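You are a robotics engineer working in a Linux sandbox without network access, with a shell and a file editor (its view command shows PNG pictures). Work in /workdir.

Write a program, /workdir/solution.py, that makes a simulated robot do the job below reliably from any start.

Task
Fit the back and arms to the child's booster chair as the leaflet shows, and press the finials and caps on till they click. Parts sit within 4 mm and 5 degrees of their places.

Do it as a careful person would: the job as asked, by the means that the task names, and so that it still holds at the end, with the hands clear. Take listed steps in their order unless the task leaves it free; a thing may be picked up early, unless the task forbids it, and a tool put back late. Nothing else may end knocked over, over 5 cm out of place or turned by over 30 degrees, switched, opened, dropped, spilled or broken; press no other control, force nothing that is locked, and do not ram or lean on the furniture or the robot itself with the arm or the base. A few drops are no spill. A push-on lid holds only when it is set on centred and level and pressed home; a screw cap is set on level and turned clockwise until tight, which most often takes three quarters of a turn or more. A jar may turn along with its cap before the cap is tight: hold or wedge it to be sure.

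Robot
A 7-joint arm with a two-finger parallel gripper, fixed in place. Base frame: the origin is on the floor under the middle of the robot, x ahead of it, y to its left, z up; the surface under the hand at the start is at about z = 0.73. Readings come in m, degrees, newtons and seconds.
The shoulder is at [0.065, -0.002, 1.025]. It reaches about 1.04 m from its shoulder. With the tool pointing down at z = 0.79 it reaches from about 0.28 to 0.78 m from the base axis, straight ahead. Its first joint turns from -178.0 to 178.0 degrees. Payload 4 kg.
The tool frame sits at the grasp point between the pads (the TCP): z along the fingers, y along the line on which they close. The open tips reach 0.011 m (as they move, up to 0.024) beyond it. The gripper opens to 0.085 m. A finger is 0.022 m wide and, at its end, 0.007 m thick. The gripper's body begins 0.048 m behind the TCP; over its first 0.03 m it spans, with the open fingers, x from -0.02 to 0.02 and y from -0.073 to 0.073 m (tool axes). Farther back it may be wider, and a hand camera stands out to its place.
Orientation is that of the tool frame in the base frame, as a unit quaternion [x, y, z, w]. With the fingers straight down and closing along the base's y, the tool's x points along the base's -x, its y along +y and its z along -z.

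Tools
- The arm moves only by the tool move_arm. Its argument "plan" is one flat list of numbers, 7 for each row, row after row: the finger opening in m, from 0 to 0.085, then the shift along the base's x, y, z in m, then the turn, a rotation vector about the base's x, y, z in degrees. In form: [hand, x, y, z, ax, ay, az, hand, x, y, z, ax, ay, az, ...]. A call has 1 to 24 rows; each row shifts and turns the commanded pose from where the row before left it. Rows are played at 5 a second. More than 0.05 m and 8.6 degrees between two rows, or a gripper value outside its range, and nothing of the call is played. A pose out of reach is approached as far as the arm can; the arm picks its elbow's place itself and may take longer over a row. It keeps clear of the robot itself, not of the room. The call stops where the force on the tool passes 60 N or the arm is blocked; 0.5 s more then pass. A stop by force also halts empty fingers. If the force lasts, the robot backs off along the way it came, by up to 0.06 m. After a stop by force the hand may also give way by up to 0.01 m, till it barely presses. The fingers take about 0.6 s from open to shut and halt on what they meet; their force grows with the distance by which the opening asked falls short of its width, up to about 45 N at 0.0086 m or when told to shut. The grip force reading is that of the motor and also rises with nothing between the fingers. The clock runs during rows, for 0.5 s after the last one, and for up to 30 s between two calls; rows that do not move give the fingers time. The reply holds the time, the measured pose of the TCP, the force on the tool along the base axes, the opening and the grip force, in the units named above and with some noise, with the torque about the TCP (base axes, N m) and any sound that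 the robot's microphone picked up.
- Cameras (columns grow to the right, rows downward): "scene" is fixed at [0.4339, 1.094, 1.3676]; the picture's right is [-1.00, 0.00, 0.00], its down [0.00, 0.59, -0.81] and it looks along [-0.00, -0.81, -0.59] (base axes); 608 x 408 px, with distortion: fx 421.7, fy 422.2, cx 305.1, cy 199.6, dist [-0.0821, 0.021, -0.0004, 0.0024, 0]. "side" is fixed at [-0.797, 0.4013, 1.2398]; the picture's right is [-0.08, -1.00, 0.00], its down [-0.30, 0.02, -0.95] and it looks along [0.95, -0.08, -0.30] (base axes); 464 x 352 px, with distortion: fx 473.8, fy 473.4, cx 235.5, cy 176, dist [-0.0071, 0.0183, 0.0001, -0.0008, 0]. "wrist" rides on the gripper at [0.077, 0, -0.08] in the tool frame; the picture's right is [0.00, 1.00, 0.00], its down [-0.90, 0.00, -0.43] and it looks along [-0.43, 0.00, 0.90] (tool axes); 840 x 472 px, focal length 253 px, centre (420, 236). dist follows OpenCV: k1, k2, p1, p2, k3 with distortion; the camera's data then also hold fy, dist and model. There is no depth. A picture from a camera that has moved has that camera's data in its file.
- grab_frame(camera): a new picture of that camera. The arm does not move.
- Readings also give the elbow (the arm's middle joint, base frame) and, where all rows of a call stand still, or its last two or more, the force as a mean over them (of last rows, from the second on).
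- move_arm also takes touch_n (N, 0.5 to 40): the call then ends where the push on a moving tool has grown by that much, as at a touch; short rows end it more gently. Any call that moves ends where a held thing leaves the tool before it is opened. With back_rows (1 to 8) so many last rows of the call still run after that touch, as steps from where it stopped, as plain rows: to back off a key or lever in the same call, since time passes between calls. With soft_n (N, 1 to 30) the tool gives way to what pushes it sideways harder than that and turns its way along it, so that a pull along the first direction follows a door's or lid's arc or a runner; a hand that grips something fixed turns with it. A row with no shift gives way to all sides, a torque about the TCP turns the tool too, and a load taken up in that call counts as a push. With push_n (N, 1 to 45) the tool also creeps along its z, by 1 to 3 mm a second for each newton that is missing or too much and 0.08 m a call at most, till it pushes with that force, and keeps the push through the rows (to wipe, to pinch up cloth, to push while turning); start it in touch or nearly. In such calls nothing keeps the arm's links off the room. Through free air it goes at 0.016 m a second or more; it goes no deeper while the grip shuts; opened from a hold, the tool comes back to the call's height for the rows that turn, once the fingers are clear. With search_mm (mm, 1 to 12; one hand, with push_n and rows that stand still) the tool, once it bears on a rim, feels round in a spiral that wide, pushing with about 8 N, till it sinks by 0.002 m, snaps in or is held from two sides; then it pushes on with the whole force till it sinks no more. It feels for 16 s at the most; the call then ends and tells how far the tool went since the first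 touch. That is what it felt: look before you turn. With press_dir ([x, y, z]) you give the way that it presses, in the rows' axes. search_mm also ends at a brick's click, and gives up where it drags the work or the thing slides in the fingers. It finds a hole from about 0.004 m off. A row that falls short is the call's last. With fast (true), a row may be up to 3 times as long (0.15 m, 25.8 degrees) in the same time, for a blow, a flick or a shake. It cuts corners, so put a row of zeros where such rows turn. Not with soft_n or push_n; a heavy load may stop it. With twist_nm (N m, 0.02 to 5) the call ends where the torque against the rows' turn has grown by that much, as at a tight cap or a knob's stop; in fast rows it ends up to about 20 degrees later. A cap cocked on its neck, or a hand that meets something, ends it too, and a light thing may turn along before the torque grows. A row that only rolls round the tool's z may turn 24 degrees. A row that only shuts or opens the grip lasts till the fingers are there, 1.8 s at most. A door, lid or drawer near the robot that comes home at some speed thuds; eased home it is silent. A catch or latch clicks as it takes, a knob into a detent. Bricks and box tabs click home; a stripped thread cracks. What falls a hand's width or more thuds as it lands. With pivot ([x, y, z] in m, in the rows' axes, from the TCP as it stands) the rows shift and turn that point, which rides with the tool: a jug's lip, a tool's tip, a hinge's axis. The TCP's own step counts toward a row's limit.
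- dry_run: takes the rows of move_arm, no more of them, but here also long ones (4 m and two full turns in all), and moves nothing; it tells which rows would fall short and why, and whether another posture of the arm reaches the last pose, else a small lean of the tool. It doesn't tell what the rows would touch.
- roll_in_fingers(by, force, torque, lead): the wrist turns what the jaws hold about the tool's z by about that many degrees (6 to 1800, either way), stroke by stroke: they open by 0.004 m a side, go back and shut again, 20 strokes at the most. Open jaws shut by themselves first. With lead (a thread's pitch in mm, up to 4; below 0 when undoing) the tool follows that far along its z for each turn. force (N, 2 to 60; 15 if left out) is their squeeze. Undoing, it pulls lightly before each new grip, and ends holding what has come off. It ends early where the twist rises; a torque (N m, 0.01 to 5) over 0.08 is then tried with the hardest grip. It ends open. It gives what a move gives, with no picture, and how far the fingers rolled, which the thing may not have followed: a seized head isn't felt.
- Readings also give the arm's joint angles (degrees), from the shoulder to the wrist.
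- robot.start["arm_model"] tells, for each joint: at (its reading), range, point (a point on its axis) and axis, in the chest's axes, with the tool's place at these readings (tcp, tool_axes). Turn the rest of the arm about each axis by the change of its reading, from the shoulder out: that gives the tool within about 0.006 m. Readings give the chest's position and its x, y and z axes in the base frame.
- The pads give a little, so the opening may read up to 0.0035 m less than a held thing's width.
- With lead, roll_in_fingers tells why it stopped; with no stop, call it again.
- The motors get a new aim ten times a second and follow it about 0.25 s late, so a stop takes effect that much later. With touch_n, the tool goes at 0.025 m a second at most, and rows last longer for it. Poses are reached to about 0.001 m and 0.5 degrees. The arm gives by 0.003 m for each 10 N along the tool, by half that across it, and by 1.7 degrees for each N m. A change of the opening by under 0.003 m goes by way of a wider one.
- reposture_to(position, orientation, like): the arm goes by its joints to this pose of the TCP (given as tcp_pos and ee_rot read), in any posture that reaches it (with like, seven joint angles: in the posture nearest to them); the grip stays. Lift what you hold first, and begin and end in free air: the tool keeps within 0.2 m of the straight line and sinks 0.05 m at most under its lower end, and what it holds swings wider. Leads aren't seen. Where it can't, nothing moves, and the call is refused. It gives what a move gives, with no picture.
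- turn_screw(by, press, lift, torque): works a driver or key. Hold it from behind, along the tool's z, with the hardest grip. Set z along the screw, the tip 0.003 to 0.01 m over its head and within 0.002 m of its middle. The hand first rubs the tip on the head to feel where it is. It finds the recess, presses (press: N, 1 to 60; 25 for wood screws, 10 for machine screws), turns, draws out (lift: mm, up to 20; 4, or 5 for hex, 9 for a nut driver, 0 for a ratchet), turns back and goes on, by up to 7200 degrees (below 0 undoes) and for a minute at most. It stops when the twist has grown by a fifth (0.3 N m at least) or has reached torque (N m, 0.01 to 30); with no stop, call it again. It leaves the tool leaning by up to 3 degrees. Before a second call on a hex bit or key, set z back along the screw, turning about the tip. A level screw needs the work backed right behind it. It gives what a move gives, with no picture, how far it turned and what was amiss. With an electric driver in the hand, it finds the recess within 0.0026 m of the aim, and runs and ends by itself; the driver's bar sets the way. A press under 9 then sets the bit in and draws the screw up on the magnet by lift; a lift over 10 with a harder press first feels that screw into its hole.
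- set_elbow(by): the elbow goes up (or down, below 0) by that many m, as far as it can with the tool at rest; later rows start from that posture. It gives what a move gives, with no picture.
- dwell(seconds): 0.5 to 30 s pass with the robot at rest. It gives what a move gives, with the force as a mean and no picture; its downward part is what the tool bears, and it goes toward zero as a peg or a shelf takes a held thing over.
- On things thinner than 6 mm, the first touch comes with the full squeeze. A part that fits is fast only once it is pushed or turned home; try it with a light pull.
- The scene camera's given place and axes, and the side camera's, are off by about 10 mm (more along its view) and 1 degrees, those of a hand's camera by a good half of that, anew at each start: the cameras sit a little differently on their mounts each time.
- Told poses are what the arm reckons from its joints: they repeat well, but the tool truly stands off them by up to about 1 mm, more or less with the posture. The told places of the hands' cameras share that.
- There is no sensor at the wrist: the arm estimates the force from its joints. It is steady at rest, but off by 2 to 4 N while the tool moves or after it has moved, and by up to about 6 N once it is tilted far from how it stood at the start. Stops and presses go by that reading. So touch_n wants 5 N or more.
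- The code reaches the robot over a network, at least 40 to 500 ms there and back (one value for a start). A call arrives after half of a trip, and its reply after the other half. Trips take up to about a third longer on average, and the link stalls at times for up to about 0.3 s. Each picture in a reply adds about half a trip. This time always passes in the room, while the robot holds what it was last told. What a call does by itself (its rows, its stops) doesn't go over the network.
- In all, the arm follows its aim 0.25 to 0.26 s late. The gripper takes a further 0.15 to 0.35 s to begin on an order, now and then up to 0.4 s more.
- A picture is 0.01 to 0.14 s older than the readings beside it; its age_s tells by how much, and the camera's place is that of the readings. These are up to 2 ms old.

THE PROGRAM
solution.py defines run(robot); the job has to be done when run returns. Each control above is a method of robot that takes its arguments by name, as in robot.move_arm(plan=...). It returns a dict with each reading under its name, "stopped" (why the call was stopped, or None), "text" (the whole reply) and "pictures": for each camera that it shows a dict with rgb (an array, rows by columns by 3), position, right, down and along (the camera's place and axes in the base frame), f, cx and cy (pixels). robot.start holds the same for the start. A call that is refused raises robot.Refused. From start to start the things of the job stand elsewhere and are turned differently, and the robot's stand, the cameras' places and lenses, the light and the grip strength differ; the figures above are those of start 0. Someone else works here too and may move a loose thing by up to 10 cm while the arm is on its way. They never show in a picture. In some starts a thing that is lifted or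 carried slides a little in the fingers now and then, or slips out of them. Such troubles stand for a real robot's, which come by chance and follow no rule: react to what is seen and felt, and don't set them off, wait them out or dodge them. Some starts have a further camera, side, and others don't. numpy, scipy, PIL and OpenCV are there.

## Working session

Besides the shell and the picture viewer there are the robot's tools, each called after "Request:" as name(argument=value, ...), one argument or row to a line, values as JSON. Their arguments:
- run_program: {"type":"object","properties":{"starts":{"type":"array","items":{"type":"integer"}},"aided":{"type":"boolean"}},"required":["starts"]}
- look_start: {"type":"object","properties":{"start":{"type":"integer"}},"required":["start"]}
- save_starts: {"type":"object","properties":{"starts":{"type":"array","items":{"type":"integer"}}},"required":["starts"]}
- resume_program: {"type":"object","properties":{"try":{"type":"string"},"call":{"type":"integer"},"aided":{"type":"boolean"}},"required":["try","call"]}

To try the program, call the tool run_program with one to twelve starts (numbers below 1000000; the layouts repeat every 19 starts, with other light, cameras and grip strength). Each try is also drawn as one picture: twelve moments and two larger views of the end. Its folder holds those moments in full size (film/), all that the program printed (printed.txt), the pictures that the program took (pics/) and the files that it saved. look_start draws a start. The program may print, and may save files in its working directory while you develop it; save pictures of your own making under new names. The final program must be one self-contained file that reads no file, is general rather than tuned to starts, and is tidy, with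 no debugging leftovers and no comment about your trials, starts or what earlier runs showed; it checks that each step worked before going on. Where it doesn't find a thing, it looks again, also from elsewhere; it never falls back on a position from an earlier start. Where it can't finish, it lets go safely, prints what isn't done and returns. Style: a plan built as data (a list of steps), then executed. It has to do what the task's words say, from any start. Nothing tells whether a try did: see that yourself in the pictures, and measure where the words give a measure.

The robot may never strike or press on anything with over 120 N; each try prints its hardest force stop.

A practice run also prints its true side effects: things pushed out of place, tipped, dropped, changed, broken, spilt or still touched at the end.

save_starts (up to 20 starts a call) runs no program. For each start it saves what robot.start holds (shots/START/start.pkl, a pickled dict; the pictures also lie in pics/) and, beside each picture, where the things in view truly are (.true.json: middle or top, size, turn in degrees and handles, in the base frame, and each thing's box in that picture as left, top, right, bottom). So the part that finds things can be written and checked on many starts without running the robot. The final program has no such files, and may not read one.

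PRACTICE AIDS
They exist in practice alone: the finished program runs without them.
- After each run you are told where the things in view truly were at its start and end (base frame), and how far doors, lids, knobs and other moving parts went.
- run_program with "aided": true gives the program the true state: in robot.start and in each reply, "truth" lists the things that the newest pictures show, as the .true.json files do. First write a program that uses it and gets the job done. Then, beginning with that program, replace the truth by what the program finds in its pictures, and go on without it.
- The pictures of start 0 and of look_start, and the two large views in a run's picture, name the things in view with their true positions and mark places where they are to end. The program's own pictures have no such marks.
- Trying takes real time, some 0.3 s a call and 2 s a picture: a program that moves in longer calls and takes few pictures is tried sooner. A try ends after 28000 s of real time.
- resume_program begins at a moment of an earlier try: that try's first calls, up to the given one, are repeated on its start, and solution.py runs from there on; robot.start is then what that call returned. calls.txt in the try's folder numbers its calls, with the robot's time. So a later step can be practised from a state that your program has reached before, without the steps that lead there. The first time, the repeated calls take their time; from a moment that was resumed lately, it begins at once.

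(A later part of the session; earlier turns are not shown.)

```bash
cd /workdir; cat src/d_view.py src/e_arm.py
```

```text
# --------------------------------------------------------------------------- pictures

GRAIN = 4096


def disc(radius):
    return cv2.getStructuringElement(cv2.MORPH_ELLIPSE, (2 * radius + 1,) * 2)


class View:
    """A picture and its camera; body is what hides a part of it, as balls.

    Colours are kept as logarithms relative to the table's wood, in steps of 1 / GRAIN."""

    def __init__(self, picture, mount=np.zeros(6), body=None):
        axes = np.column_stack([picture["right"], picture["down"], picture["along"]])
        self.told = Pose(picture["position"], Rotation.from_matrix(axes).as_matrix())
        self.pose = self.told.nudged(mount)
        self.focal = np.array([picture["f"], picture.get("fy", picture["f"])], float)
        self.middle = np.array([picture["cx"], picture["cy"]], float) - 0.5
        self.dist = np.array(picture["dist"], float) if "dist" in picture else None
        rgb = cv2.GaussianBlur(np.asarray(picture["rgb"], np.float32), (0, 0), 0.8)
        self.logs = np.int16(GRAIN * np.log((rgb / self.wood(rgb[::4, ::4].reshape(-1, 3)) + 0.15) / 1.15))
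        self.slopes = [cv2.Sobel(self.logs, cv2.CV_16S, *d, ksize=1) for d in ((1, 0), (0, 1))]
        self.free = np.full(rgb.shape[:2], 255, np.uint8)
        if body is not None:
            balls = body + [0, 0, 0, 0.001 if mount.any() else 0.005]
            balls = balls[np.linalg.norm(balls[:, :3] - self.pose.p, axis=1) > balls[:, 3] + 0.02]
            self.free = cv2.resize(np.uint8(255 * (self.depths(balls) > 1)), rgb.shape[1::-1])

    @staticmethod
    def wood(colours):
        r, g, b = (colours + 4).T
        orange = (r > 50) & (r > 1.4 * b) & (r > 1.1 * g) & (r < 1.8 * g) & (g > 1.1 * b)
        return np.median(colours[orange] if orange.sum() > 50 else colours, axis=0).astype(np.float32) + 1

    def pixels(self, points):
        c = self.pose.local(points)
        xy = c[..., :2] / np.maximum(c[..., 2:], 1e-3)
        if self.dist is not None:
            k1, k2, p1, p2, k3 = self.dist
            x, y = xy[..., 0], xy[..., 1]
            r2 = np.minimum(x * x + y * y, 1.5)
            xy = xy * (1 + r2 * (k1 + r2 * (k2 + r2 * k3)))[..., None] + np.stack(
                [2 * p1 * x * y + p2 * (r2 + 2 * x * x), p1 * (r2 + 2 * y * y) + 2 * p2 * x * y], -1)
        return xy * self.focal + self.middle

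    def rays(self, pixels):
        xy = (np.asarray(pixels, float) - self.middle) / self.focal
        return np.concatenate([xy, np.ones(xy.shape[:-1] + (1,))], -1) @ self.pose.R.T

    def coarse_rays(self):
        """The directions of every fourth pixel."""
        return np.float32(unit(self.rays(np.stack(np.meshgrid(*[np.arange(1.5, n, 4) for n in self.free.shape[::-1]]), -1))))

    def depths(self, balls):
        """For every fourth pixel, how far off the nearest of the balls is."""
        to = (balls[:, :3] - self.pose.p).astype(np.float32)
        grazing = np.sqrt(np.maximum(dot(to, to) - balls[:, 3] ** 2, 1e-9)).astype(np.float32)
        return np.array([np.where(along > grazing, along, 9).min(1) for along in (row @ to.T for row in self.coarse_rays())])

    @staticmethod
    def sample(image, pixels, outside=cv2.BORDER_CONSTANT):
        flat = np.clip(pixels, -1e4, 1e4).reshape(-1, 2).astype(np.float32)
        grid = np.concatenate([flat, np.zeros((512 - len(flat) % 512, 2), np.float32)]).reshape(-1, 512, 2)
        values = cv2.remap(image, grid, None, cv2.INTER_LINEAR, borderMode=outside)
        return values.reshape((-1,) + image.shape[2:])[:len(flat)].reshape(pixels.shape[:-1] + image.shape[2:])

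    def shows(self, pixels):
        return self.sample(self.free, pixels) > 252

    def colours(self, points, depths=None):
        """The log colours of these places; NaN where they are out of sight, or farther off than depths."""
        pixels = self.pixels(points)
        shown = self.shows(pixels)
        if depths is not None:
            shown &= norm(points - self.pose.p) < self.sample(depths, (pixels - 1.5) / 4)
        return np.where(shown[..., None], np.float32(self.sample(self.logs, pixels)) / GRAIN, np.nan)

    def ridges(self, known, ground):
        """How much each pixel looks like a part of a peg (above zero); nil on the known balls and off the bare table."""
        colours, rays = np.float32(self.logs) / GRAIN, self.coarse_rays()
        image = cv2.morphologyEx(np.float32(colours @ np.column_stack([PALE + 1.6 * LIGHT, WHITE])), cv2.MORPH_OPEN, disc(2))
        alike = np.tanh(cv2.morphologyEx(image, cv2.MORPH_TOPHAT, disc(17)).max(-1)) * np.clip(2 * colours @ WHITE - 0.4, 0, 1)
        bare = ground.inland(self.pose.p + rays * (TABLE - self.pose.p[2]) / np.minimum(rays[..., 2:], -0.1)) > 0.005
        free = self.free / 255 * cv2.resize(np.float32(bare & (self.depths(known) > 1)), self.free.shape[::-1])
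        return cv2.GaussianBlur(np.float32((alike - 0.3) * free), (0, 0), 2)

    def outline(self, kind, pose, hidden, floor):
        """The points of a part's outline that are in sight, with their normals, tints and pixels."""
        points, normals, tints = kind.edges(pose.local(self.pose.p))
        points, normals = pose(points), normals @ pose.R.T
        pixels = self.pixels(points)
        keep = np.zeros(len(points), bool)
        keep[np.unique(np.round(pixels / 2), axis=0, return_index=True)[1]] = True
        keep &= self.shows(pixels) & (points[:, 2] > floor)
        if hidden is not None and len(hidden):
            keep &= ~behind(hidden, self.pose.p, points)
        return points[keep], normals[keep], tints[keep], pixels[keep]

    def fall(self, places, normals, tints, shade):
        """How fast the tint falls off outward at places beside each outline point; by shade, any edge counts too."""
        right, down = (self.sample(slope, places) for slope in self.slopes)
        x, y = np.float32(unit((normals @ self.pose.R)[:, :2]).T[..., None, None] / (2 * GRAIN))
        over, along = right * x + down * y, right * y - down * x
        fall = np.maximum(-dot(over, tints[:, None]), 0) + shade * np.maximum(abs(over @ LIGHT) - abs(along @ LIGHT), 0)
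        return fall * self.shows(places)

    def rate(self, kind, pose, others, hidden, shade):
        """For other poses close to this one, how clear an edge lies under each outline point (0 to 1)."""
        points, normals, tints, _ = self.outline(kind, pose, hidden, 0.0)
        moved = np.einsum("oij,pj->poi", others.R, pose.local(points)) + others.p
        return np.clip(self.fall(self.pixels(moved), normals, tints, shade) / 0.07, 0, 1)

    def match(self, kind, pose, reach, hidden, floor, shade):
        """Looks across the outline of a part for its edges.

        Gives for each outline point in sight its place, the pixels that it moves for a step along each
        base axis, the pixels to the edge found, how clear that edge is (0 to 1) and the pixels searched."""
        points, normals, tints, pixels = self.outline(kind, pose, hidden, floor)
        across = (normals @ self.pose.R)[:, :2]
        scale = self.focal[0] / self.pose.local(points)[:, 2] / np.maximum(norm(across), 0.2)
        span, steps = np.clip(reach * scale, 2.0, 20.0), np.linspace(-1, 1, 33)
        fall = self.fall(pixels[:, None] + unit(across)[:, None] * np.outer(span, steps)[..., None], normals, tints, shade)
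        peak = (fall[:, 1:-1] >= fall[:, :-2]) & (fall[:, 1:-1] > fall[:, 2:])
        best = (np.minimum(fall[:, 1:-1], 0.25) * peak * (1 - 0.6 * steps[1:-1] ** 2)).argmax(1)
        a, b, c = (fall[np.arange(len(fall)), best + i] for i in range(3))
        offset = (steps[best + 1] + np.clip((c - a) / np.maximum(4 * b - 2 * a - 2 * c, 1e-6), -0.5, 0.5) / 16) * span
        clear = np.clip((b - 0.02) / 0.05, 0, 1) * peak[np.arange(len(fall)), best]
        return points, normals * scale[:, None], offset, clear, span


class Fit:
    """The pose at which a part's outline lies on the edges in some views.

    doubt is how far the guess may be off along and about the axes of frame (m, degrees), by default
    the part's own; with mount, the camera's place on the hand is put right as well.
    support is the share of the outline that lies on edges; ends is that share of what runs across the part's x,
    and score the mean of the two."""

    def __init__(self, kind, guess, views, doubt, reach=0.006, hidden=None, floor=0.0, mount=None, frame=None, shade=0.0):
        self.pose, self.frame, self.mount = guess, frame or guess, mount
        place = self.frame.inverse() * guess
        doubt = np.r_[doubt, np.zeros(6) if mount is None else [0.006] * 3 + [0.7] * 3]
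        moved = np.r_[np.zeros(6), np.zeros(6) if mount is None else mount]
        for reach in (*np.geomspace(reach, 0.0012, 5), 0.0012):
            found = [self.rows(kind, view, reach, hidden, floor, shade) for view in views]
            rows, offset, clear, span = (np.concatenate(column) for column in zip(*found))
            crosswise = (unit(rows[:, :3]) @ place.R[:, 0]) ** 2
            rows, prior = rows * doubt, moved / np.where(doubt > 0, doubt, 1)
            step, left = np.zeros(12), offset
            for width in (1.0, 0.5, 0.3, 0.25):
                weight = clear / (1 + (left / (width * span)) ** 2) ** 2
                info = rows.T @ (rows * weight[:, None]) + np.eye(12)
                step = np.linalg.solve(info, rows.T @ (weight * offset) - prior)
                left = offset - rows @ step
            moved = moved + step * doubt
            self.frame = self.frame.nudged(step[:6] * doubt[:6])
            self.pose = self.frame * place
            if mount is not None:
                self.mount = moved[6:]
                for view in views:
                    view.pose = view.told.nudged(self.mount)
        self.count, found = len(left), clear * (abs(left) < np.maximum(0.5 * span, 1.0))
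        self.support = found.sum() / max(self.count, 20)
        self.ends = found @ crosswise / (crosswise.sum() + 2)
        self.score = (self.support + self.ends) / 2

    def rows(self, kind, view, *how):
        points, push, *rest = view.match(kind, self.pose, *how)
        rows = [np.hstack([push @ frame.R, np.radians(np.cross(points - frame.p, push)) @ frame.R]) * sign
                for frame, sign in ((self.frame, 1), (view.pose, -1))]
        return np.hstack(rows), *rest


class Chart:
    """What some views show on level planes, on a square grid; hidden are the balls that they cannot see through."""

    def __init__(self, views, middle, half, cell, hidden=None):
        self.views, self.cell, self.corner, self.layers = views, cell, np.asarray(middle[:2], float) - half, {}
        self.depths = [None if hidden is None else cv2.erode(view.depths(hidden), np.ones((2, 2))) for view in views]
        steps = np.arange(int(2 * half / cell) + 1) * cell
        self.xy = np.stack(np.meshgrid(steps, steps), -1) + self.corner

    def points(self, z):
        return np.dstack([self.xy, np.full(self.xy.shape[:2], z)])

    def read(self, grid, points):
        return View.sample(grid, (points[..., :2] - self.corner) / self.cell, cv2.BORDER_REPLICATE)

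    def stack(self, points):
        return np.array([view.colours(points, depths) for view, depths in zip(self.views, self.depths)], np.float32)

    def layer(self, z):
        """The median over the views; the table's colour where none shows anything."""
        key = round(z / 0.004)
        if key not in self.layers:
            stack = np.sort(self.stack(self.points(z)), axis=0)
            count = np.isfinite(stack).sum(0, keepdims=True)
            middle = sum(np.take_along_axis(stack, np.maximum(i, 0), 0)[0] for i in ((count - 1) // 2, count // 2)) / 2
            self.layers[key] = np.nan_to_num(middle)
        return self.layers[key]

    def search(self, signs, period, z, allowed=True, most=4):
        """The level poses at height z where the signs show best, as (score up to 1, pose)."""
        pad = int(max(norm(outer[:2]) for _, outer, _ in signs) / self.cell) + 2
        size, planes = len(self.xy), {}

        def shifted(point, tint, R):
            key = (round(point[2] / 0.004), *tint)
            if key not in planes:
                planes[key] = np.pad(self.layer(z + point[2]) @ tint.astype(np.float32), pad, "edge")
            x, y = pad + np.round((R @ point)[:2] / self.cell).astype(int)
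            return planes[key][y:y + size, x:x + size]

        best, yaws = np.zeros((size, size), np.float32), np.zeros((size, size))
        for yaw in np.arange(0, max(period, 1), 4.0):
            R = turn([0, 0, yaw])
            score = sum(np.clip(shifted(a, tint, R) - shifted(b, tint, R), -0.5, 1) for a, b, tint in signs) / len(signs)
            yaws[score > best] = yaw
            best = np.maximum(best, score)
        best, found = best * allowed, []
        while len(found) < most and best.max() > 0.3:
            at = np.unravel_index(cv2.GaussianBlur(best, (3, 3), 0).argmax(), best.shape)
            found.append((float(best[at]), Pose.flat(at_height(self.xy[at], z), yaws[at])))
            best[np.linalg.norm(self.xy - self.xy[at], axis=-1) < 0.02] = 0
        return found

    def climb(self, signs, pose):
        """The pose near this one, level or sloping, at which the signs of a long thing show best, as (score, pose)."""
        inner, outer, tints = map(np.array, zip(*signs))
        points, random = np.pad([inner, outer], ((0, 0), (0, 0), (0, 1))).reshape(-1, 4), np.random.default_rng(0)
        least = np.array([0.0015, 0.0006, 0.001, 0, 0.6, 0.4])
        steps = random.normal(size=(400, 6)) * least * [16, 8, 10, 0, 20, 10]
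        for _ in range(7):
            poses = pose * Pose(steps[:, :3], Rotation.from_rotvec(steps[:, 3:], degrees=True).as_matrix())
            inside, outside = np.split(self.stack(poses.carry(points)[..., :3]), 2, axis=2)
            scores = np.nan_to_num(np.tanh(dot(inside - outside, tints)), nan=0.25).mean((0, 2))
            order = np.argsort(-scores)[:20]
            best = steps[order]
            steps = best.mean(0) + random.normal(size=(150, 20)) @ (best - best.mean(0)) / 4 + random.normal(size=(150, 6)) * least
        return scores[order[0]], poses[order[0]]


# --------------------------------------------------------------------------- the arm

class Kinematics:
    """The arm as shoulder, elbow and wrist, with the elbow straight up; it has to stay clear of the walls."""

    def __init__(self, start):
        model = start["arm_model"]
        points = np.array(model["point"]) + start["chest position"]
        self.shoulder = at_height(points[0], points[1][2])
        self.upper = norm(points[3] - points[1])
        self.fore = norm(points[5] - points[3])
        self.tool = norm(np.array(model["tcp"]) + start["chest position"] - points[5])
        self.walls = np.zeros((0, 3))

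    def outward(self, p):
        return bearing(p - self.shoulder)

    def polar(self, pose):
        """A tool pose as bearing and radius from the shoulder, height, yaw from that bearing, pitch and roll."""
        yaw, roll, pitch = Rotation.from_matrix(pose.R @ DOWN).as_euler("ZXY", degrees=True)
        out = self.outward(pose.p)
        return np.array([out, apart(pose.p, self.shoulder), pose.p[2], wrap(yaw - out), -pitch, -roll])

    def pose(self, polar):
        out, radius, z, yaw, pitch, roll = np.array(polar, float).T
        place = at_height(self.shoulder, 0) + radius[..., None] * heading(out)
        return Pose(place, hand(out + yaw, pitch, roll)).raised(z)

    def wrist(self, pose):
        return pose.p - self.tool * pose.R[..., 2] - self.shoulder

    def joints(self, pose):
        z, w, a, b = pose.R[..., 2], self.wrist(pose), self.upper, self.fore
        bend = np.arccos(np.clip((dot(w, w) - a * a - b * b) / (2 * a * b), -1, 1))
        lift = np.arctan2(norm(w[..., :2]), w[..., 2]) - np.arctan2(b * np.sin(bend), a + b * np.cos(bend))
        out, left, slope = heading(bearing(w)), heading(bearing(w) + 90), (lift + bend)[..., None]
        along, under = np.sin(slope) * out + np.cos(slope) * UP, np.cos(slope) * out - np.sin(slope) * UP
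        swivel = np.arctan2(-dot(z, left), dot(z, under))
        hinge = np.cos(swivel)[..., None] * left + np.sin(swivel)[..., None] * under
        spin = np.arctan2(dot(pose.R[..., 0], hinge), -dot(pose.R[..., 1], hinge))
        tilt = np.arccos(np.clip(dot(z, along), -1, 1))
        return np.array([bearing(w), *np.degrees([lift, 0 * lift, bend, swivel, tilt, spin])])

    @staticmethod
    def sway(joints):
        """How far the elbow wanders to the left as the wrist turns to these angles."""
        return (0.9 * joints[4] - 0.47 * joints[6]) * MM

    def elbow(self, joints):
        out, aside = self.upper * np.sin(np.radians(joints[1])), self.sway(joints)
        return self.shoulder + out[..., None] * heading(joints[0]) + aside[..., None] * heading(joints[0] + 90)

    def slack(self, pose):
        """How far the pose is from the nearest limit: 1 or more is easy, under 0 is not to be tried."""
        q, spare = self.joints(pose), self.upper + self.fore - 0.008 - norm(self.wrist(pose))
        return np.min([spare / 0.03, (138 - q[3]) / 10, (q[5] - 12) / 12, (112 - q[5]) / 8,
                       (100 - abs(q[4])) / 30, (174 - abs(q[6])) / 15, (off_walls(self.walls, self.elbow(q)) - 0.11) / 0.03], axis=0)


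class Arm:
    """Straight moves of the tool, with the commanded pose (aim) kept in step with the robot's."""

    def __init__(self, robot):
        self.robot, self.kin, self.reply = robot, Kinematics(robot.start), robot.start
        self.aim, self.opening, self.clicks, self.held_by = self.pose, min(self.gap, 0.085), 0, None

    @property
    def pose(self):
        return Pose(self.reply["tcp_pos"], Rotation.from_quat(self.reply["ee_rot"]).as_matrix())

    @property
    def force(self):
        return np.array(self.reply.get("mean force", self.reply["force"]), float)

    @property
    def gap(self):
        return self.reply["finger_gap"]

    def play(self, rows, **options):
        """Plays rows of (shift, turn); gives why it stopped early, or None."""
        for i in range(0, len(rows), 24):
            plan = [float(v) for row in rows[i:i + 24] for v in (self.opening, *row)]
            self.reply = self.robot.move_arm(plan=plan, **options)
            self.clicks += any(line.startswith("heard") and ("snap" in line or "click" in line) for line in self.reply["text"].splitlines())
            stop = self.reply["stopped"] or next((key for key in self.reply if key.startswith("out of reach")), None)
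            if stop:
                self.aim = self.pose
            if self.held_by and self.gap < 0.003:
                self.held_by = None
                raise Slipped("the part slipped out of the fingers")
            if stop:
                return stop
        return None

    def rows_through(self, poses, step, swing):
        rows = []
        for pose in poses:
            shift, rotation = pose.p - self.aim.p, turn_between(self.aim.R, pose.R)
            count = int(max(1, np.ceil(norm(shift) / step), np.ceil(norm(rotation) / swing)))
            rows += [np.r_[shift, rotation] / count] * count
            self.aim = pose
        return rows

    def move(self, *poses, step=0.049):
        stop = self.play(self.rows_through(poses, step, 8.5))
        if stop:
            raise Trouble(f"a move ended early ({stop})")

    def rise(self, height):
        """Goes straight up, as far as the arm reaches."""
        self.play(self.rows_through([self.aim.raised(height)], 0.02, 8.5))

    def feel(self, *poses, newtons=8.0, step=0.004):
        """Moves slowly through the poses; True if it touched something on the way."""
        return self.play(self.rows_through(poses, step, 2.0), touch_n=newtons) is not None

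    def grip(self, opening):
        self.opening, self.held_by = float(opening), None
        self.play([np.zeros(6)])

    def picture(self, camera="wrist"):
        return self.robot.grab_frame(camera=camera)["pictures"][camera]

    @property
    def sway(self):
        return (self.reply["elbow"] - self.kin.shoulder) @ heading(bearing(self.kin.wrist(self.pose)) + 90)

    def raise_elbow(self):
        """Brings the elbow back up if it has wandered to one side."""
        if abs(self.sway) > 0.065:
            self.reply = self.robot.set_elbow(by=0.15)
            self.aim = self.pose

    def follow(self, poses):
        """Moves through the poses, with a halt wherever the elbow would wander too far."""
        while poses:
            self.raise_elbow()
            sways = self.kin.sway(self.kin.joints(gather([self.aim, *poses])))
            count = max(np.cumprod(abs(self.sway + sways[1:] - sways[0]) < 0.085).sum(), 3)
            self.move(*poses[:count])
            poses = poses[count:]

    def face(self, outward):
        """Draws the hand in, swings it to that side and only there unwinds the joints."""
        now = self.kin.polar(self.aim)
        self.move(self.kin.pose([now[0], 0.33, 1.07, *now[3:]]))
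        self.raise_elbow()
        self.move(*self.kin.pose([[now[0] + a, 0.33, 1.07, *now[3:]] for a in np.linspace(0, wrap(outward - now[0]), 6)]))
        pose = self.kin.pose([outward, 0.33, 1.07, 0, 0, 0])
        self.reply = self.robot.reposture_to(position=pose.p.tolist(), like=self.kin.joints(pose).tolist(),
                                             orientation=Rotation.from_matrix(pose.R).as_quat().tolist())
        self.aim = self.pose if self.reply["stopped"] else pose
```

```bash
cd /workdir; cat src/f_world.py
```

```text
# --------------------------------------------------------------------------- what is where

SLIDE = np.array([0.006, 0.006, 0, 0, 0, 3.0])
SETTLED = np.array([0.004, 0.004, 0.0007, 0.15, 0.15, 2.0])
LEANING = np.array([0.0003, 0.0003, 0.0005, 1.0, 1.0, 0])
SEATED = np.array([0.002, 0.002, 0.001, 1.5, 1.5, 1.5])
FALLEN = np.array([0.004, 0.004, 0.003, 3.0, 3.0, 3.0])
ROLLED = np.array([0.004, 0.004, 0.0007, 0, 0, 15.0])


class Thing:
    """A part; one that sits in or on a host moves with it. An unsure one is to be looked at closely."""

    def __init__(self, kind, pose, host=None):
        self.kind, self.fitted, self.unsure = kind, False, False
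        self.put(pose, host)

    def put(self, pose, host=None):
        self.host, self.place = host, host.pose.inverse() * pose if host else pose

    @property
    def pose(self):
        return self.host.pose * self.place if self.host else self.place

    @property
    def balls(self):
        return self.pose.carry(self.kind.balls)

    @property
    def middle(self):
        return self.pose(self.kind.middle)

    @property
    def stands(self):
        """Whether it is a turned part on end, which a spin leaves alike."""
        return self.kind.round and abs(self.pose.R[2, 2]) > 0.7

    @property
    def level(self):
        """Its own axes; for a turned part that lies, axes on the table with x along it."""
        return Pose.flat(at_height(self.middle, TABLE), bearing(self.pose.R[:, 2])) if self.kind.round else self.pose

    def bounds(self, margin=0.0):
        balls = self.balls
        return (balls[:, :3] - balls[:, 3:]).min(0) - margin, (balls[:, :3] + balls[:, 3:]).max(0) + margin

    def distance(self, points):
        return self.kind.distance(self.pose.local(points))


class Assembly:
    """A host with the parts that stand on it, as one shape in its axes; of the loose pegs in the rack, only the feet."""

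    def __init__(self, host, parts):
        self.members, self.found = [(host.kind, Pose())] + [(part.kind, part.place) for part in parts], {}
        self.height = 0.04 if host.kind is RACK else np.inf

    def edges(self, eye):
        key = next((seen for seen in self.found if norm(eye - seen) < 0.02), tuple(eye))
        if key not in self.found:
            found = []
            for kind, place in self.members:
                points, normals, tints = kind.edges(place.local(eye))
                others = [at.carry(other.balls) for other, at in self.members[1:] if at is not place] + [np.zeros((0, 4))]
                points = place(points)
                keep = ~behind(np.vstack(others), eye, points) & ((not kind.grips) | (points[:, 2] > 0.002)) & (points[:, 2] < self.height)
                found.append((points[keep], normals[keep] @ place.R.T, tints[keep]))
            self.found[key] = [np.vstack(column) for column in zip(*found)]
        return self.found[key]


class Ground:
    """The table: its edges, the low clutter on it, and what stands in the way beyond the work."""

    def __init__(self, views, things, shoulder):
        seat = things[0].pose.p
        self.chart = chart = Chart(views, seat, 0.7, 0.004)
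        stack, middle = chart.stack(chart.points(TABLE)), chart.layer(TABLE + 0.01)
        known = np.min([t.distance(chart.points(TABLE + 0.005)) for t in things], axis=0)
        plain = (stack.mean(-1) > -0.9) & (stack @ RED < 0.3)
        pale, offset = np.where(plain, stack @ PALE, np.inf).min(0), chart.xy - seat[:2]
        seen = np.isfinite(pale)
        pale = np.clip(pale - np.median(pale[seen & (norm(offset) < 0.25)]), 0, 0.3) * (known > 0.02)

        def border(angle, cells):
            """The sharpest end of the wood across this direction, as (sharpness, angle, distance)."""
            bins = np.clip(offset[cells] @ heading(angle)[:2] / chart.cell + 0.5, 0, 170).astype(int)
            profile = np.bincount(bins, pale[cells], 171) / (np.bincount(bins, minlength=171) + 5)
            step = np.correlate(profile, np.array([-1, -1, -1, -3, -3, -3, 3, 3, 3, 1, 1, 1]) / 12)[20:]
            return step.max(), angle, (step.argmax() + 25.5) * chart.cell

        near = seen & (norm(offset) < 0.5)
        _, facing, depth = max(border(bearing(shoulder - seat) + a, near) for a in np.arange(-50, 50, 1.0))
        inland, self.walls = depth - offset @ heading(facing)[:2], np.zeros((0, 3))
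        strip = seen & (inland > 0.01) & (inland < 0.4)
        for side in (-90, 90):
            _, angle, length = border(facing + side, strip)
            within = length - offset @ heading(angle)[:2]
            if (pale[strip & (within < -0.01)] > 0.1).mean() > 0.85:
                self.walls = np.vstack([self.walls, at_height(heading(angle), length + seat @ heading(angle))])
        walled = off_walls(self.walls, chart.xy)
        on_table, shade = (inland > 0.01) & (walled > 0.01) & (known > 0.012), middle.mean(-1)
        dark = shade - cv2.medianBlur(np.uint8(np.clip(100 * shade + 128, 0, 255)), 75) / 100 + 1.28 < -0.3
        clutter = self.patches(on_table & dark & (abs(middle @ RED - 0.17) < 0.12) & (pale < 0.29), 2, 0.012) & (known > 0.022)
        foreign = self.patches(on_table & seen & (pale > 0.17) & (shade > -0.5) & (inland > 0.1) & ~clutter, 6, 0.008)
        out = chart.xy - shoulder[:2]
        radius, sector, begins = norm(out), (bearing(out) + 180).astype(int), np.full(361, np.inf)
        np.minimum.at(begins, sector[foreign], radius[foreign])
        self.clutter, self.beyond = self.signed(clutter), self.signed(radius >= begins[sector])
        self.edge, self.shoulder = np.float32(np.min([inland, walled, self.beyond], axis=0)), shoulder

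    def patches(self, cells, spur, area):
        """The large patches that these cells form, with gaps filled in and specks and spurs left out."""
        cells, filled = cells.astype(np.uint8), np.zeros(cells.shape, np.uint8)
        for operation, radius in ((cv2.MORPH_OPEN, 1), (cv2.MORPH_CLOSE, 7), (cv2.MORPH_OPEN, spur)):
            cells = cv2.morphologyEx(cells, operation, disc(radius))
        for contour in cv2.findContours(cells, cv2.RETR_EXTERNAL, cv2.CHAIN_APPROX_SIMPLE)[0]:
            if cv2.contourArea(contour) * self.chart.cell ** 2 > area:
                cv2.fillPoly(filled, [contour], 1)
        return filled > 0

    def signed(self, cells):
        """Distance to these cells, below zero within them."""
        outside, inside = (cv2.distanceTransform(m.astype(np.uint8), cv2.DIST_L2, 5) for m in (~cells, cells))
        return (np.minimum(outside, 250) - inside - np.sign(outside - inside) / 2) * np.float32(self.chart.cell)

    def distance(self, points):
        """How far these places are from all that; what stands beyond the work, as the leaflet does, leans back."""
        wall, clutter = off_walls(self.walls, points), self.chart.read(self.clutter, points)
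        height, outward = points[..., 2] - TABLE, unit(points[..., :2] - self.shoulder[:2])
        beyond = self.chart.read(self.beyond, points[..., :2] - 0.45 * (height[..., None] - 0.02) * outward)
        return np.min([wall, beyond, height, np.hypot(np.maximum(clutter, 0), np.maximum(height - 0.02, 0))], axis=0)

    def inland(self, points):
        """How far these places are from the table's edge and from clutter."""
        return np.minimum(self.chart.read(self.edge, points), self.chart.read(self.clutter, points))


class World:
    """What is known of the table and the things on it; while it is tidy, all parts lie as they were laid out."""

    def __init__(self):
        self.forget()

    def forget(self):
        self.things, self.mirages, self.mount, self.tidy = [], [], np.zeros(6), True
        self.seat = self.rack = self.ground = self.lost_at = None

    def all(self, kind):
        return [t for t in self.things if t.kind is kind]

    def guests(self, host):
        return [t for t in self.things if t.host is host]

    def spare(self, kind=None):
        """The parts that are still to be fitted."""
        return [t for t in self.things if t.kind.grips and not t.fitted and kind in (None, t.kind)]

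    def standing_at(self, pose):
        return next((t for t in self.things if t.kind.grips and norm(t.pose.p - pose.p) < 0.008), None)

    @contextmanager
    def imagining(self, more=(), less=()):
        real = self.things
        self.things = [t for t in (*real, *more) if t not in less]
        try:
            yield
        finally:
            self.things = real

    def gaps(self, balls, gaps, ignoring):
        points = balls[..., :3]
        for thing in self.things:
            if thing not in ignoring:
                low, high = thing.bounds(0.09)
                near = ((points > low) & (points < high)).all(-1)
                gaps[near] = np.minimum(gaps[near], thing.distance(points[near]))
        return np.minimum((gaps - balls[..., 3]).min(-1), 0.04)

    def clearance(self, balls, ignoring=()):
        """The least gap between the balls (last axis but one) and anything else."""
        return self.gaps(balls, self.ground.distance(balls[..., :3]), ignoring)

    def room(self, balls, ignoring=()):
        """The same for balls that lie on the table, with its edge counted in."""
        return self.gaps(balls, self.ground.inland(balls[..., :3]), ignoring)

    def floor(self, points):
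        """The height of the table, the rack or the seat under these places."""
        heights = np.full(points.shape[:-1], TABLE)
        for thing, slab in ((self.rack, RACK.solids[0]), (self.seat, PLANK), (self.seat, CUSHION)):
            over = (abs(thing.pose.local(points) - slab.middle)[..., :2] < slab.half[:2] + 0.002).all(-1)
            heights[over] = thing.pose.p[2] + slab.middle[2] + slab.half[2] + 0.001
        return heights

    def hiders(self, *ignoring):
        return np.vstack([t.balls for t in self.things if t not in ignoring] + [np.zeros((0, 4))])

    def fit(self, thing, views, doubt=None, reach=0.006, shade=None):
        """Unless told otherwise, a loose thing may have slid, and one that stands in a hole may lean."""
        kind, pose = thing.kind, thing.pose
        doubt = (LEANING if thing.host else SLIDE) if doubt is None else doubt
        shade = 0.5 * (kind in PEGS and thing.host is not self.rack) if shade is None else shade
        sunk = kind in PEGS and thing.host is not None
        return Fit(kind, pose, views, doubt * np.r_[np.ones(5), not thing.stands], reach, self.hiders(thing, thing.host),
                   pose.p[2] + 0.002 if sunk else 0.0, frame=pose if thing.host else Pose(thing.middle), shade=shade)

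    def follow(self, thing, views, reach=0.006):
        """The same for a part that may have moved; a bar whose ends don't show is sought along its length."""
        fit = self.fit(thing, views, reach=reach)
        if thing.kind not in BARS or thing.host or fit.ends > 0.3:
            return fit
        with self.imagining(less=[thing]):
            other = self.fit(self.slid(thing, views, fit.pose), views, reach=reach)
        return other if other.ends > 0.4 and other.score > fit.score + 0.2 else fit

    def has_slid(self, thing, view):
        """Whether the view shows a bar better at another place along its length."""
        with self.imagining(less=[thing]):
            here, there = (self.fit(t, [view]) for t in (thing, self.slid(thing, [view], thing.pose)))
        best = there if there.support + there.score > here.support + here.score + 0.15 else here
        return apart(best.pose.p, thing.pose.p) > 0.006

    def fit_host(self, host, views, doubt=SLIDE, reach=0.005, ignoring=()):
        """The pose of the seat or the rack, by the parts on it as well."""
        parts = [t for t in self.guests(host) if t not in ignoring]
        return Fit(Assembly(host, parts), host.pose, views, doubt, reach, self.hiders(host, *parts))

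    def find_seat(self, chart):
        fits = []
        for _, cushion in chart.search(*SEAT.rests[0][:2], SEAT_TOP, most=2):
            for quarter in range(4):
                guess = cushion.nudged([0, 0, 0, 0, 0, 90 * quarter]).nudged([0, 0.018, 0, 0, 0, 0])
                fits.append(Fit(SEAT, guess, chart.views, 2 * SLIDE, 0.012, mount=None if self.mount.any() else self.mount))
                for view in chart.views:
                    view.pose = view.told.nudged(self.mount)
        best = max(fits, key=lambda fit: fit.support, default=None)
        if best is None or best.support < 0.5:
            return False
        if self.seat is None:
            self.seat = Thing(SEAT, best.pose)
            self.things.append(self.seat)
        self.seat.put(best.pose)
        return True

    def calibrate(self, views):
        """Puts the wrist camera's place right, so that all views agree on the seat."""
        for reach in (0.015, 0.005):
            fit = Fit(SEAT, self.seat.pose, views, 2 * SLIDE, reach, mount=self.mount)
            self.mount = fit.mount
            self.seat.put(fit.pose)
        return fit.support > 0.6

    def find_rack(self, chart):
        """Finds the rack by its holes and the pegs that still stand in them."""
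        if self.rack is None:
            self.rack = Thing(RACK, Pose())
            self.things += [self.rack] + [Thing(kind, place, self.rack) for kind, place in RACK_HOLES]
        before, fits = self.rack.pose, []
        signs = rack_signs([self.standing_at(before * place) for _, place in RACK_HOLES])
        for _, guess in [(0, before)] + chart.search(signs, 360, RACK_TOP, self.seat.distance(chart.points(RACK_TOP)) > 0.03, 3):
            self.rack.put(guess)
            fits.append(self.fit_host(self.rack, chart.views, reach=0.008))
        best = max(fits, key=lambda fit: (fit.support - 0.35) * fit.count)
        self.rack.put(best.pose if best.support > 0.35 else before)
        return best.support > 0.35

    def settle(self, thing, views):
        """Slides a loose thing, or leans one that stands in a hole, to where the views show it best; gives the score."""
        kind, pose, steps = thing.kind, thing.pose, np.linspace(-1, 1, 15)
        x, y, yaw = (v.ravel() for v in np.meshgrid(steps, steps, (0,) if thing.host or kind in KNOBS or thing.stands else (-3, -1.5, 0, 1.5, 3)))
        if thing.host:
            moves, pivot = Pose(np.zeros((len(x), 3)), hand(0, 4.5 * x, 4.5 * y) @ DOWN), Pose(pose.p - 0.01 * UP)
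        else:
            moves, pivot = Pose.flat(np.column_stack([x, y, 0 * x]) * 0.014, yaw), Pose(thing.middle)
        poses, hidden = pivot * moves * (pivot.inverse() * pose), self.hiders(thing, thing.host)
        clear = np.vstack([view.rate(kind, pose, poses, hidden, 0.0) for view in views])
        scores = clear.sum(0) / (len(clear) + 20)
        thing.put(poses[scores.argmax()], thing.host)
        return scores.max()

    def vacant(self, points, gap):
        return (np.min([t.distance(points) for t in self.things], axis=0) > gap) & (self.ground.chart.read(self.ground.edge, points) > -0.02)

    def free_holes(self, kind, exact=False):
        """The places in the rack and on the seat that would take a part of this kind, as (host, pose)."""
        takers = [kind] if exact or kind not in PEGS else PEGS if kind is SPINDLE else [BACK_POST, ARM_POST]
        places = [(host, host.pose * place) for host, holes in ((self.rack, RACK_HOLES), (self.seat, CHAIR))
                  for other, place in holes if other in takers]
        return [(host, pose) for host, pose in places if not self.standing_at(pose)]

    def find_loose(self, kind, chart):
        """One more part of this kind that lies on the table as it should; None if there is none."""
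        places, rest = chart.points(TABLE + 0.012), kind.rests[0]
        allowed = self.vacant(places, 0.008) & (self.ground.inland(places) > -0.012)
        things = [Thing(kind, pose) for _, guess in chart.search(rest.signs, rest.period, TABLE, allowed, 16 if kind in KNOBS else 8)
                  for pose in rest.ways(guess)]
        things.sort(key=lambda thing: -self.settle(thing, chart.views))
        best = max((self.fit(thing, chart.views, reach=0.003) for thing in things[:3]), key=lambda fit: fit.support, default=None)
        return Thing(kind, best.pose) if best and best.support > 0.68 else None

    def knob_landings(self, kind, rest, chart):
        """Where the chart may show a knob that rests so, on the table, the rack or the seat."""
        found = []
        for z in (TABLE, RACK_TOP, SEAT_TOP, CUSHION_TOP):
            places = chart.points(z + 0.01)
            allowed = self.vacant(places, 0.003) & (abs(self.floor(places) - z) < 0.005) & (self.ground.inland(places) > -0.012)
            found += [Thing(kind, pose * rest.pose) for _, pose in chart.search(rest.signs, 0, z, allowed, 10)]
        found.sort(key=lambda thing: -self.settle(thing, chart.views))
        return [Thing(kind, way) for thing in found[:3] for way in rest.ways(thing.pose * rest.pose.inverse())]

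    def landings(self, kind, rest, chart):
        """Where the chart may show a long part that rests so, at any height and slope."""
        found, best = [], []
        for z in np.linspace(TABLE, CUSHION_TOP, 6):
            places = chart.points(z + 0.01)
            found += [chart.climb(rest.signs, pose) for _, pose in chart.search(rest.signs, rest.period, z, self.vacant(places, 0.0), 4)]
        for _, pose in sorted(found, key=lambda f: -f[0]):
            if self.vacant((pose * rest.pose)(kind.balls[:, :3]), 0.0).mean() > 0.7 and all(norm(pose.p - b.p) > 0.015 for b in best):
                best.append(pose)
        things = [Thing(kind, way) for pose in best[:5] for way in rest.ways(pose)]
        things.sort(key=lambda thing: -self.settle(thing, chart.views))
        return things[:4] + [self.slid(thing, chart.views) for thing in things[:4]]

    def leanings(self, kind, chart):
        """Where the chart's views may show a peg at any slope, as it leans on the chair or the rack."""
        known, random = self.hiders(self.seat, self.rack) + [0, 0, 0, 0.001], np.random.default_rng(0)
        images = [view.ridges(known, self.ground) for view in chart.views]
        half, places = np.ptp(kind.balls[:, 2]) / 2, chart.points(TABLE)

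        def shown(points):
            return sum(view.sample(image, view.pixels(points)) for view, image in zip(chart.views, images))

        def rated(lines):
            points = lines[:, :1] + np.linspace(-half, half, 25)[:, None] * unit(lines[:, 1:])
            return np.where(points[..., 2] > self.floor(points), shown(points), -1).mean(1)

        near = (self.ground.inland(places) > 0) & (np.minimum(self.seat.distance(places), self.rack.distance(places)) < 0.12)
        points = (places[near][:, None] + np.outer(np.arange(0.005, 0.2, 0.005), UP)).reshape(-1, 3)
        points = points[np.argsort(-shown(points))[:9000]]
        points = points[self.vacant(points, 0.002) & (points[:, 2] > self.floor(points))][:2000]
        if not len(points):
            return []
        a, b = random.choice(points, (2, 50000))
        lines = np.stack([(a + b) / 2, half * unit(b - a)], 1)[abs(norm(a - b) / half - 1.3) < 0.7][:6000]
        scores, things = rated(lines), []
        while len(things) < 8 and scores.max(initial=0) > 0:
            best = lines[scores.argmax()]
            for spread in (0.006, 0.004, 0.003, 0.002, 0.001):
                tries = best + spread * (random.normal(size=(200, 2, 3)) + random.normal(size=(200, 1, 1)) * [3 * unit(best[1]), 0 * UP])
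                best = tries[np.argsort(-rated(tries))[:8]].mean(0)
            scores[(norm(np.cross(lines[:, 0] - best[0], unit(best[1]))) < 0.03) | (scores == scores.max())] = 0
            for R in (turn_onto(UP, side * unit(best[1])) for side in (1, -1)):
                things.append(self.slid(Thing(kind, Pose(best[0] - R @ kind.middle, R)), chart.views))
        return things

    def standings(self, kind, views, near):
        """Where the views may show a peg that stands on its end near this place."""
        def stood(p):
            return Pose(at_height(p, self.floor(p[None])[0] - 0.001 - kind.solids[0].z[0]))

        steps = np.linspace(-0.056, 0.056, 5)
        things = [Thing(kind, stood(near + [x, y, 0])) for x in steps for y in steps]
        things.sort(key=lambda thing: -self.settle(thing, views))
        return [Thing(kind, stood(thing.pose.p)) for thing in things if self.vacant(thing.middle, 0.008)][:2]

    def slid(self, thing, views, pose=None):
        """A long thing like this one, at the place along its length where its ends show best."""
        pose = pose or self.fit(thing, views, FALLEN, 0.004, 0.5).pose
        way, hidden = pose.R[:, 2 if thing.kind.round else 0], self.hiders()
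        poses = [pose.shifted(way * length) for length in np.arange(-0.1, 0.1, 0.005)]
        clear = [np.concatenate([view.match(thing.kind, pose, 0.002, hidden, 0.0, 0.0)[3] for view in views]) for pose in poses]
        return Thing(thing.kind, poses[np.argmax([(found - 0.45).sum() for found in clear])])

    def mirage(self, kind, pose):
        """Whether a close look has already shown that there is no such part at this pose."""
        return any(other.kind is kind and norm(other.middle - pose(kind.middle)) < 0.025 for other in self.mirages)

    def find_fallen(self, kind, views, middle, half, least):
        """One more part of this kind near the middle, however it has come to rest; None if none has the least support."""
        chart = Chart(views, middle, half, 0.004, self.hiders() * [1, 1, 1, 0.9])
        things = [Thing(kind, pose, host) for host, pose in self.free_holes(kind) if apart(pose.p, middle) < half]
        for thing in things:
            self.settle(thing, chart.views)
        if kind in PEGS:
            things += self.leanings(kind, chart)
        if kind in PEGS and self.lost_at is not None and apart(self.lost_at, middle) < half:
            things += self.standings(kind, views, self.lost_at)
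        for rest in kind.rests:
            things += (self.knob_landings if kind in KNOBS else self.landings)(kind, rest, chart)
        fits = [self.fit(thing, chart.views, None if thing.host else ROLLED if kind in KNOBS else FALLEN, 0.004, 0.5) for thing in things]
        self.debug = list(zip(things, fits))
        found = [(fit, thing) for fit, thing in zip(fits, things) if fit.support > least and not self.mirage(kind, fit.pose)]
        if not found:
            return None
        fit, thing = max(found, key=lambda f: max((f[0].support - 0.55) * f[0].count, f[0].support - 0.55))
        thing.put(fit.pose, thing.host)
        thing.unsure = True
        return thing

    def missing(self):
        kinds = [kind for kind, _ in CHAIR]
        return [kind for kind in (RAIL, ARMREST, FINIAL, CAP, *PEGS) for _ in range(kinds.count(kind) - len(self.all(kind)))]

    def take_stock(self, views):
        """Checks all that may have moved against these views, and looks for the parts that are missing."""
        chart = Chart(views, self.seat.pose.p, 0.52, 0.004)
        fit = self.fit(self.seat, views, 2 * SLIDE, 0.008)
        if fit.support > 0.6:
            self.seat.put(fit.pose)
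        elif not self.find_seat(chart):
            raise Trouble("the seat was not found")
        self.find_rack(chart)
        for thing in self.spare():
            if thing.host in (None, self.rack, self.seat):
                self.settle(thing, views)
                fit = self.follow(thing, views, 0.003)
                thing.put(fit.pose, thing.host)
                if fit.support < (0.35 if thing.host else 0.6) and fit.count > 30:
                    self.things.remove(thing)
        for kind in self.missing():
            thing = self.find_loose(kind, chart) if self.tidy and kind not in PEGS else None
            self.things += filter(None, [thing or self.find_fallen(kind, views, self.seat.pose.p, 0.52, 0.45)])
```

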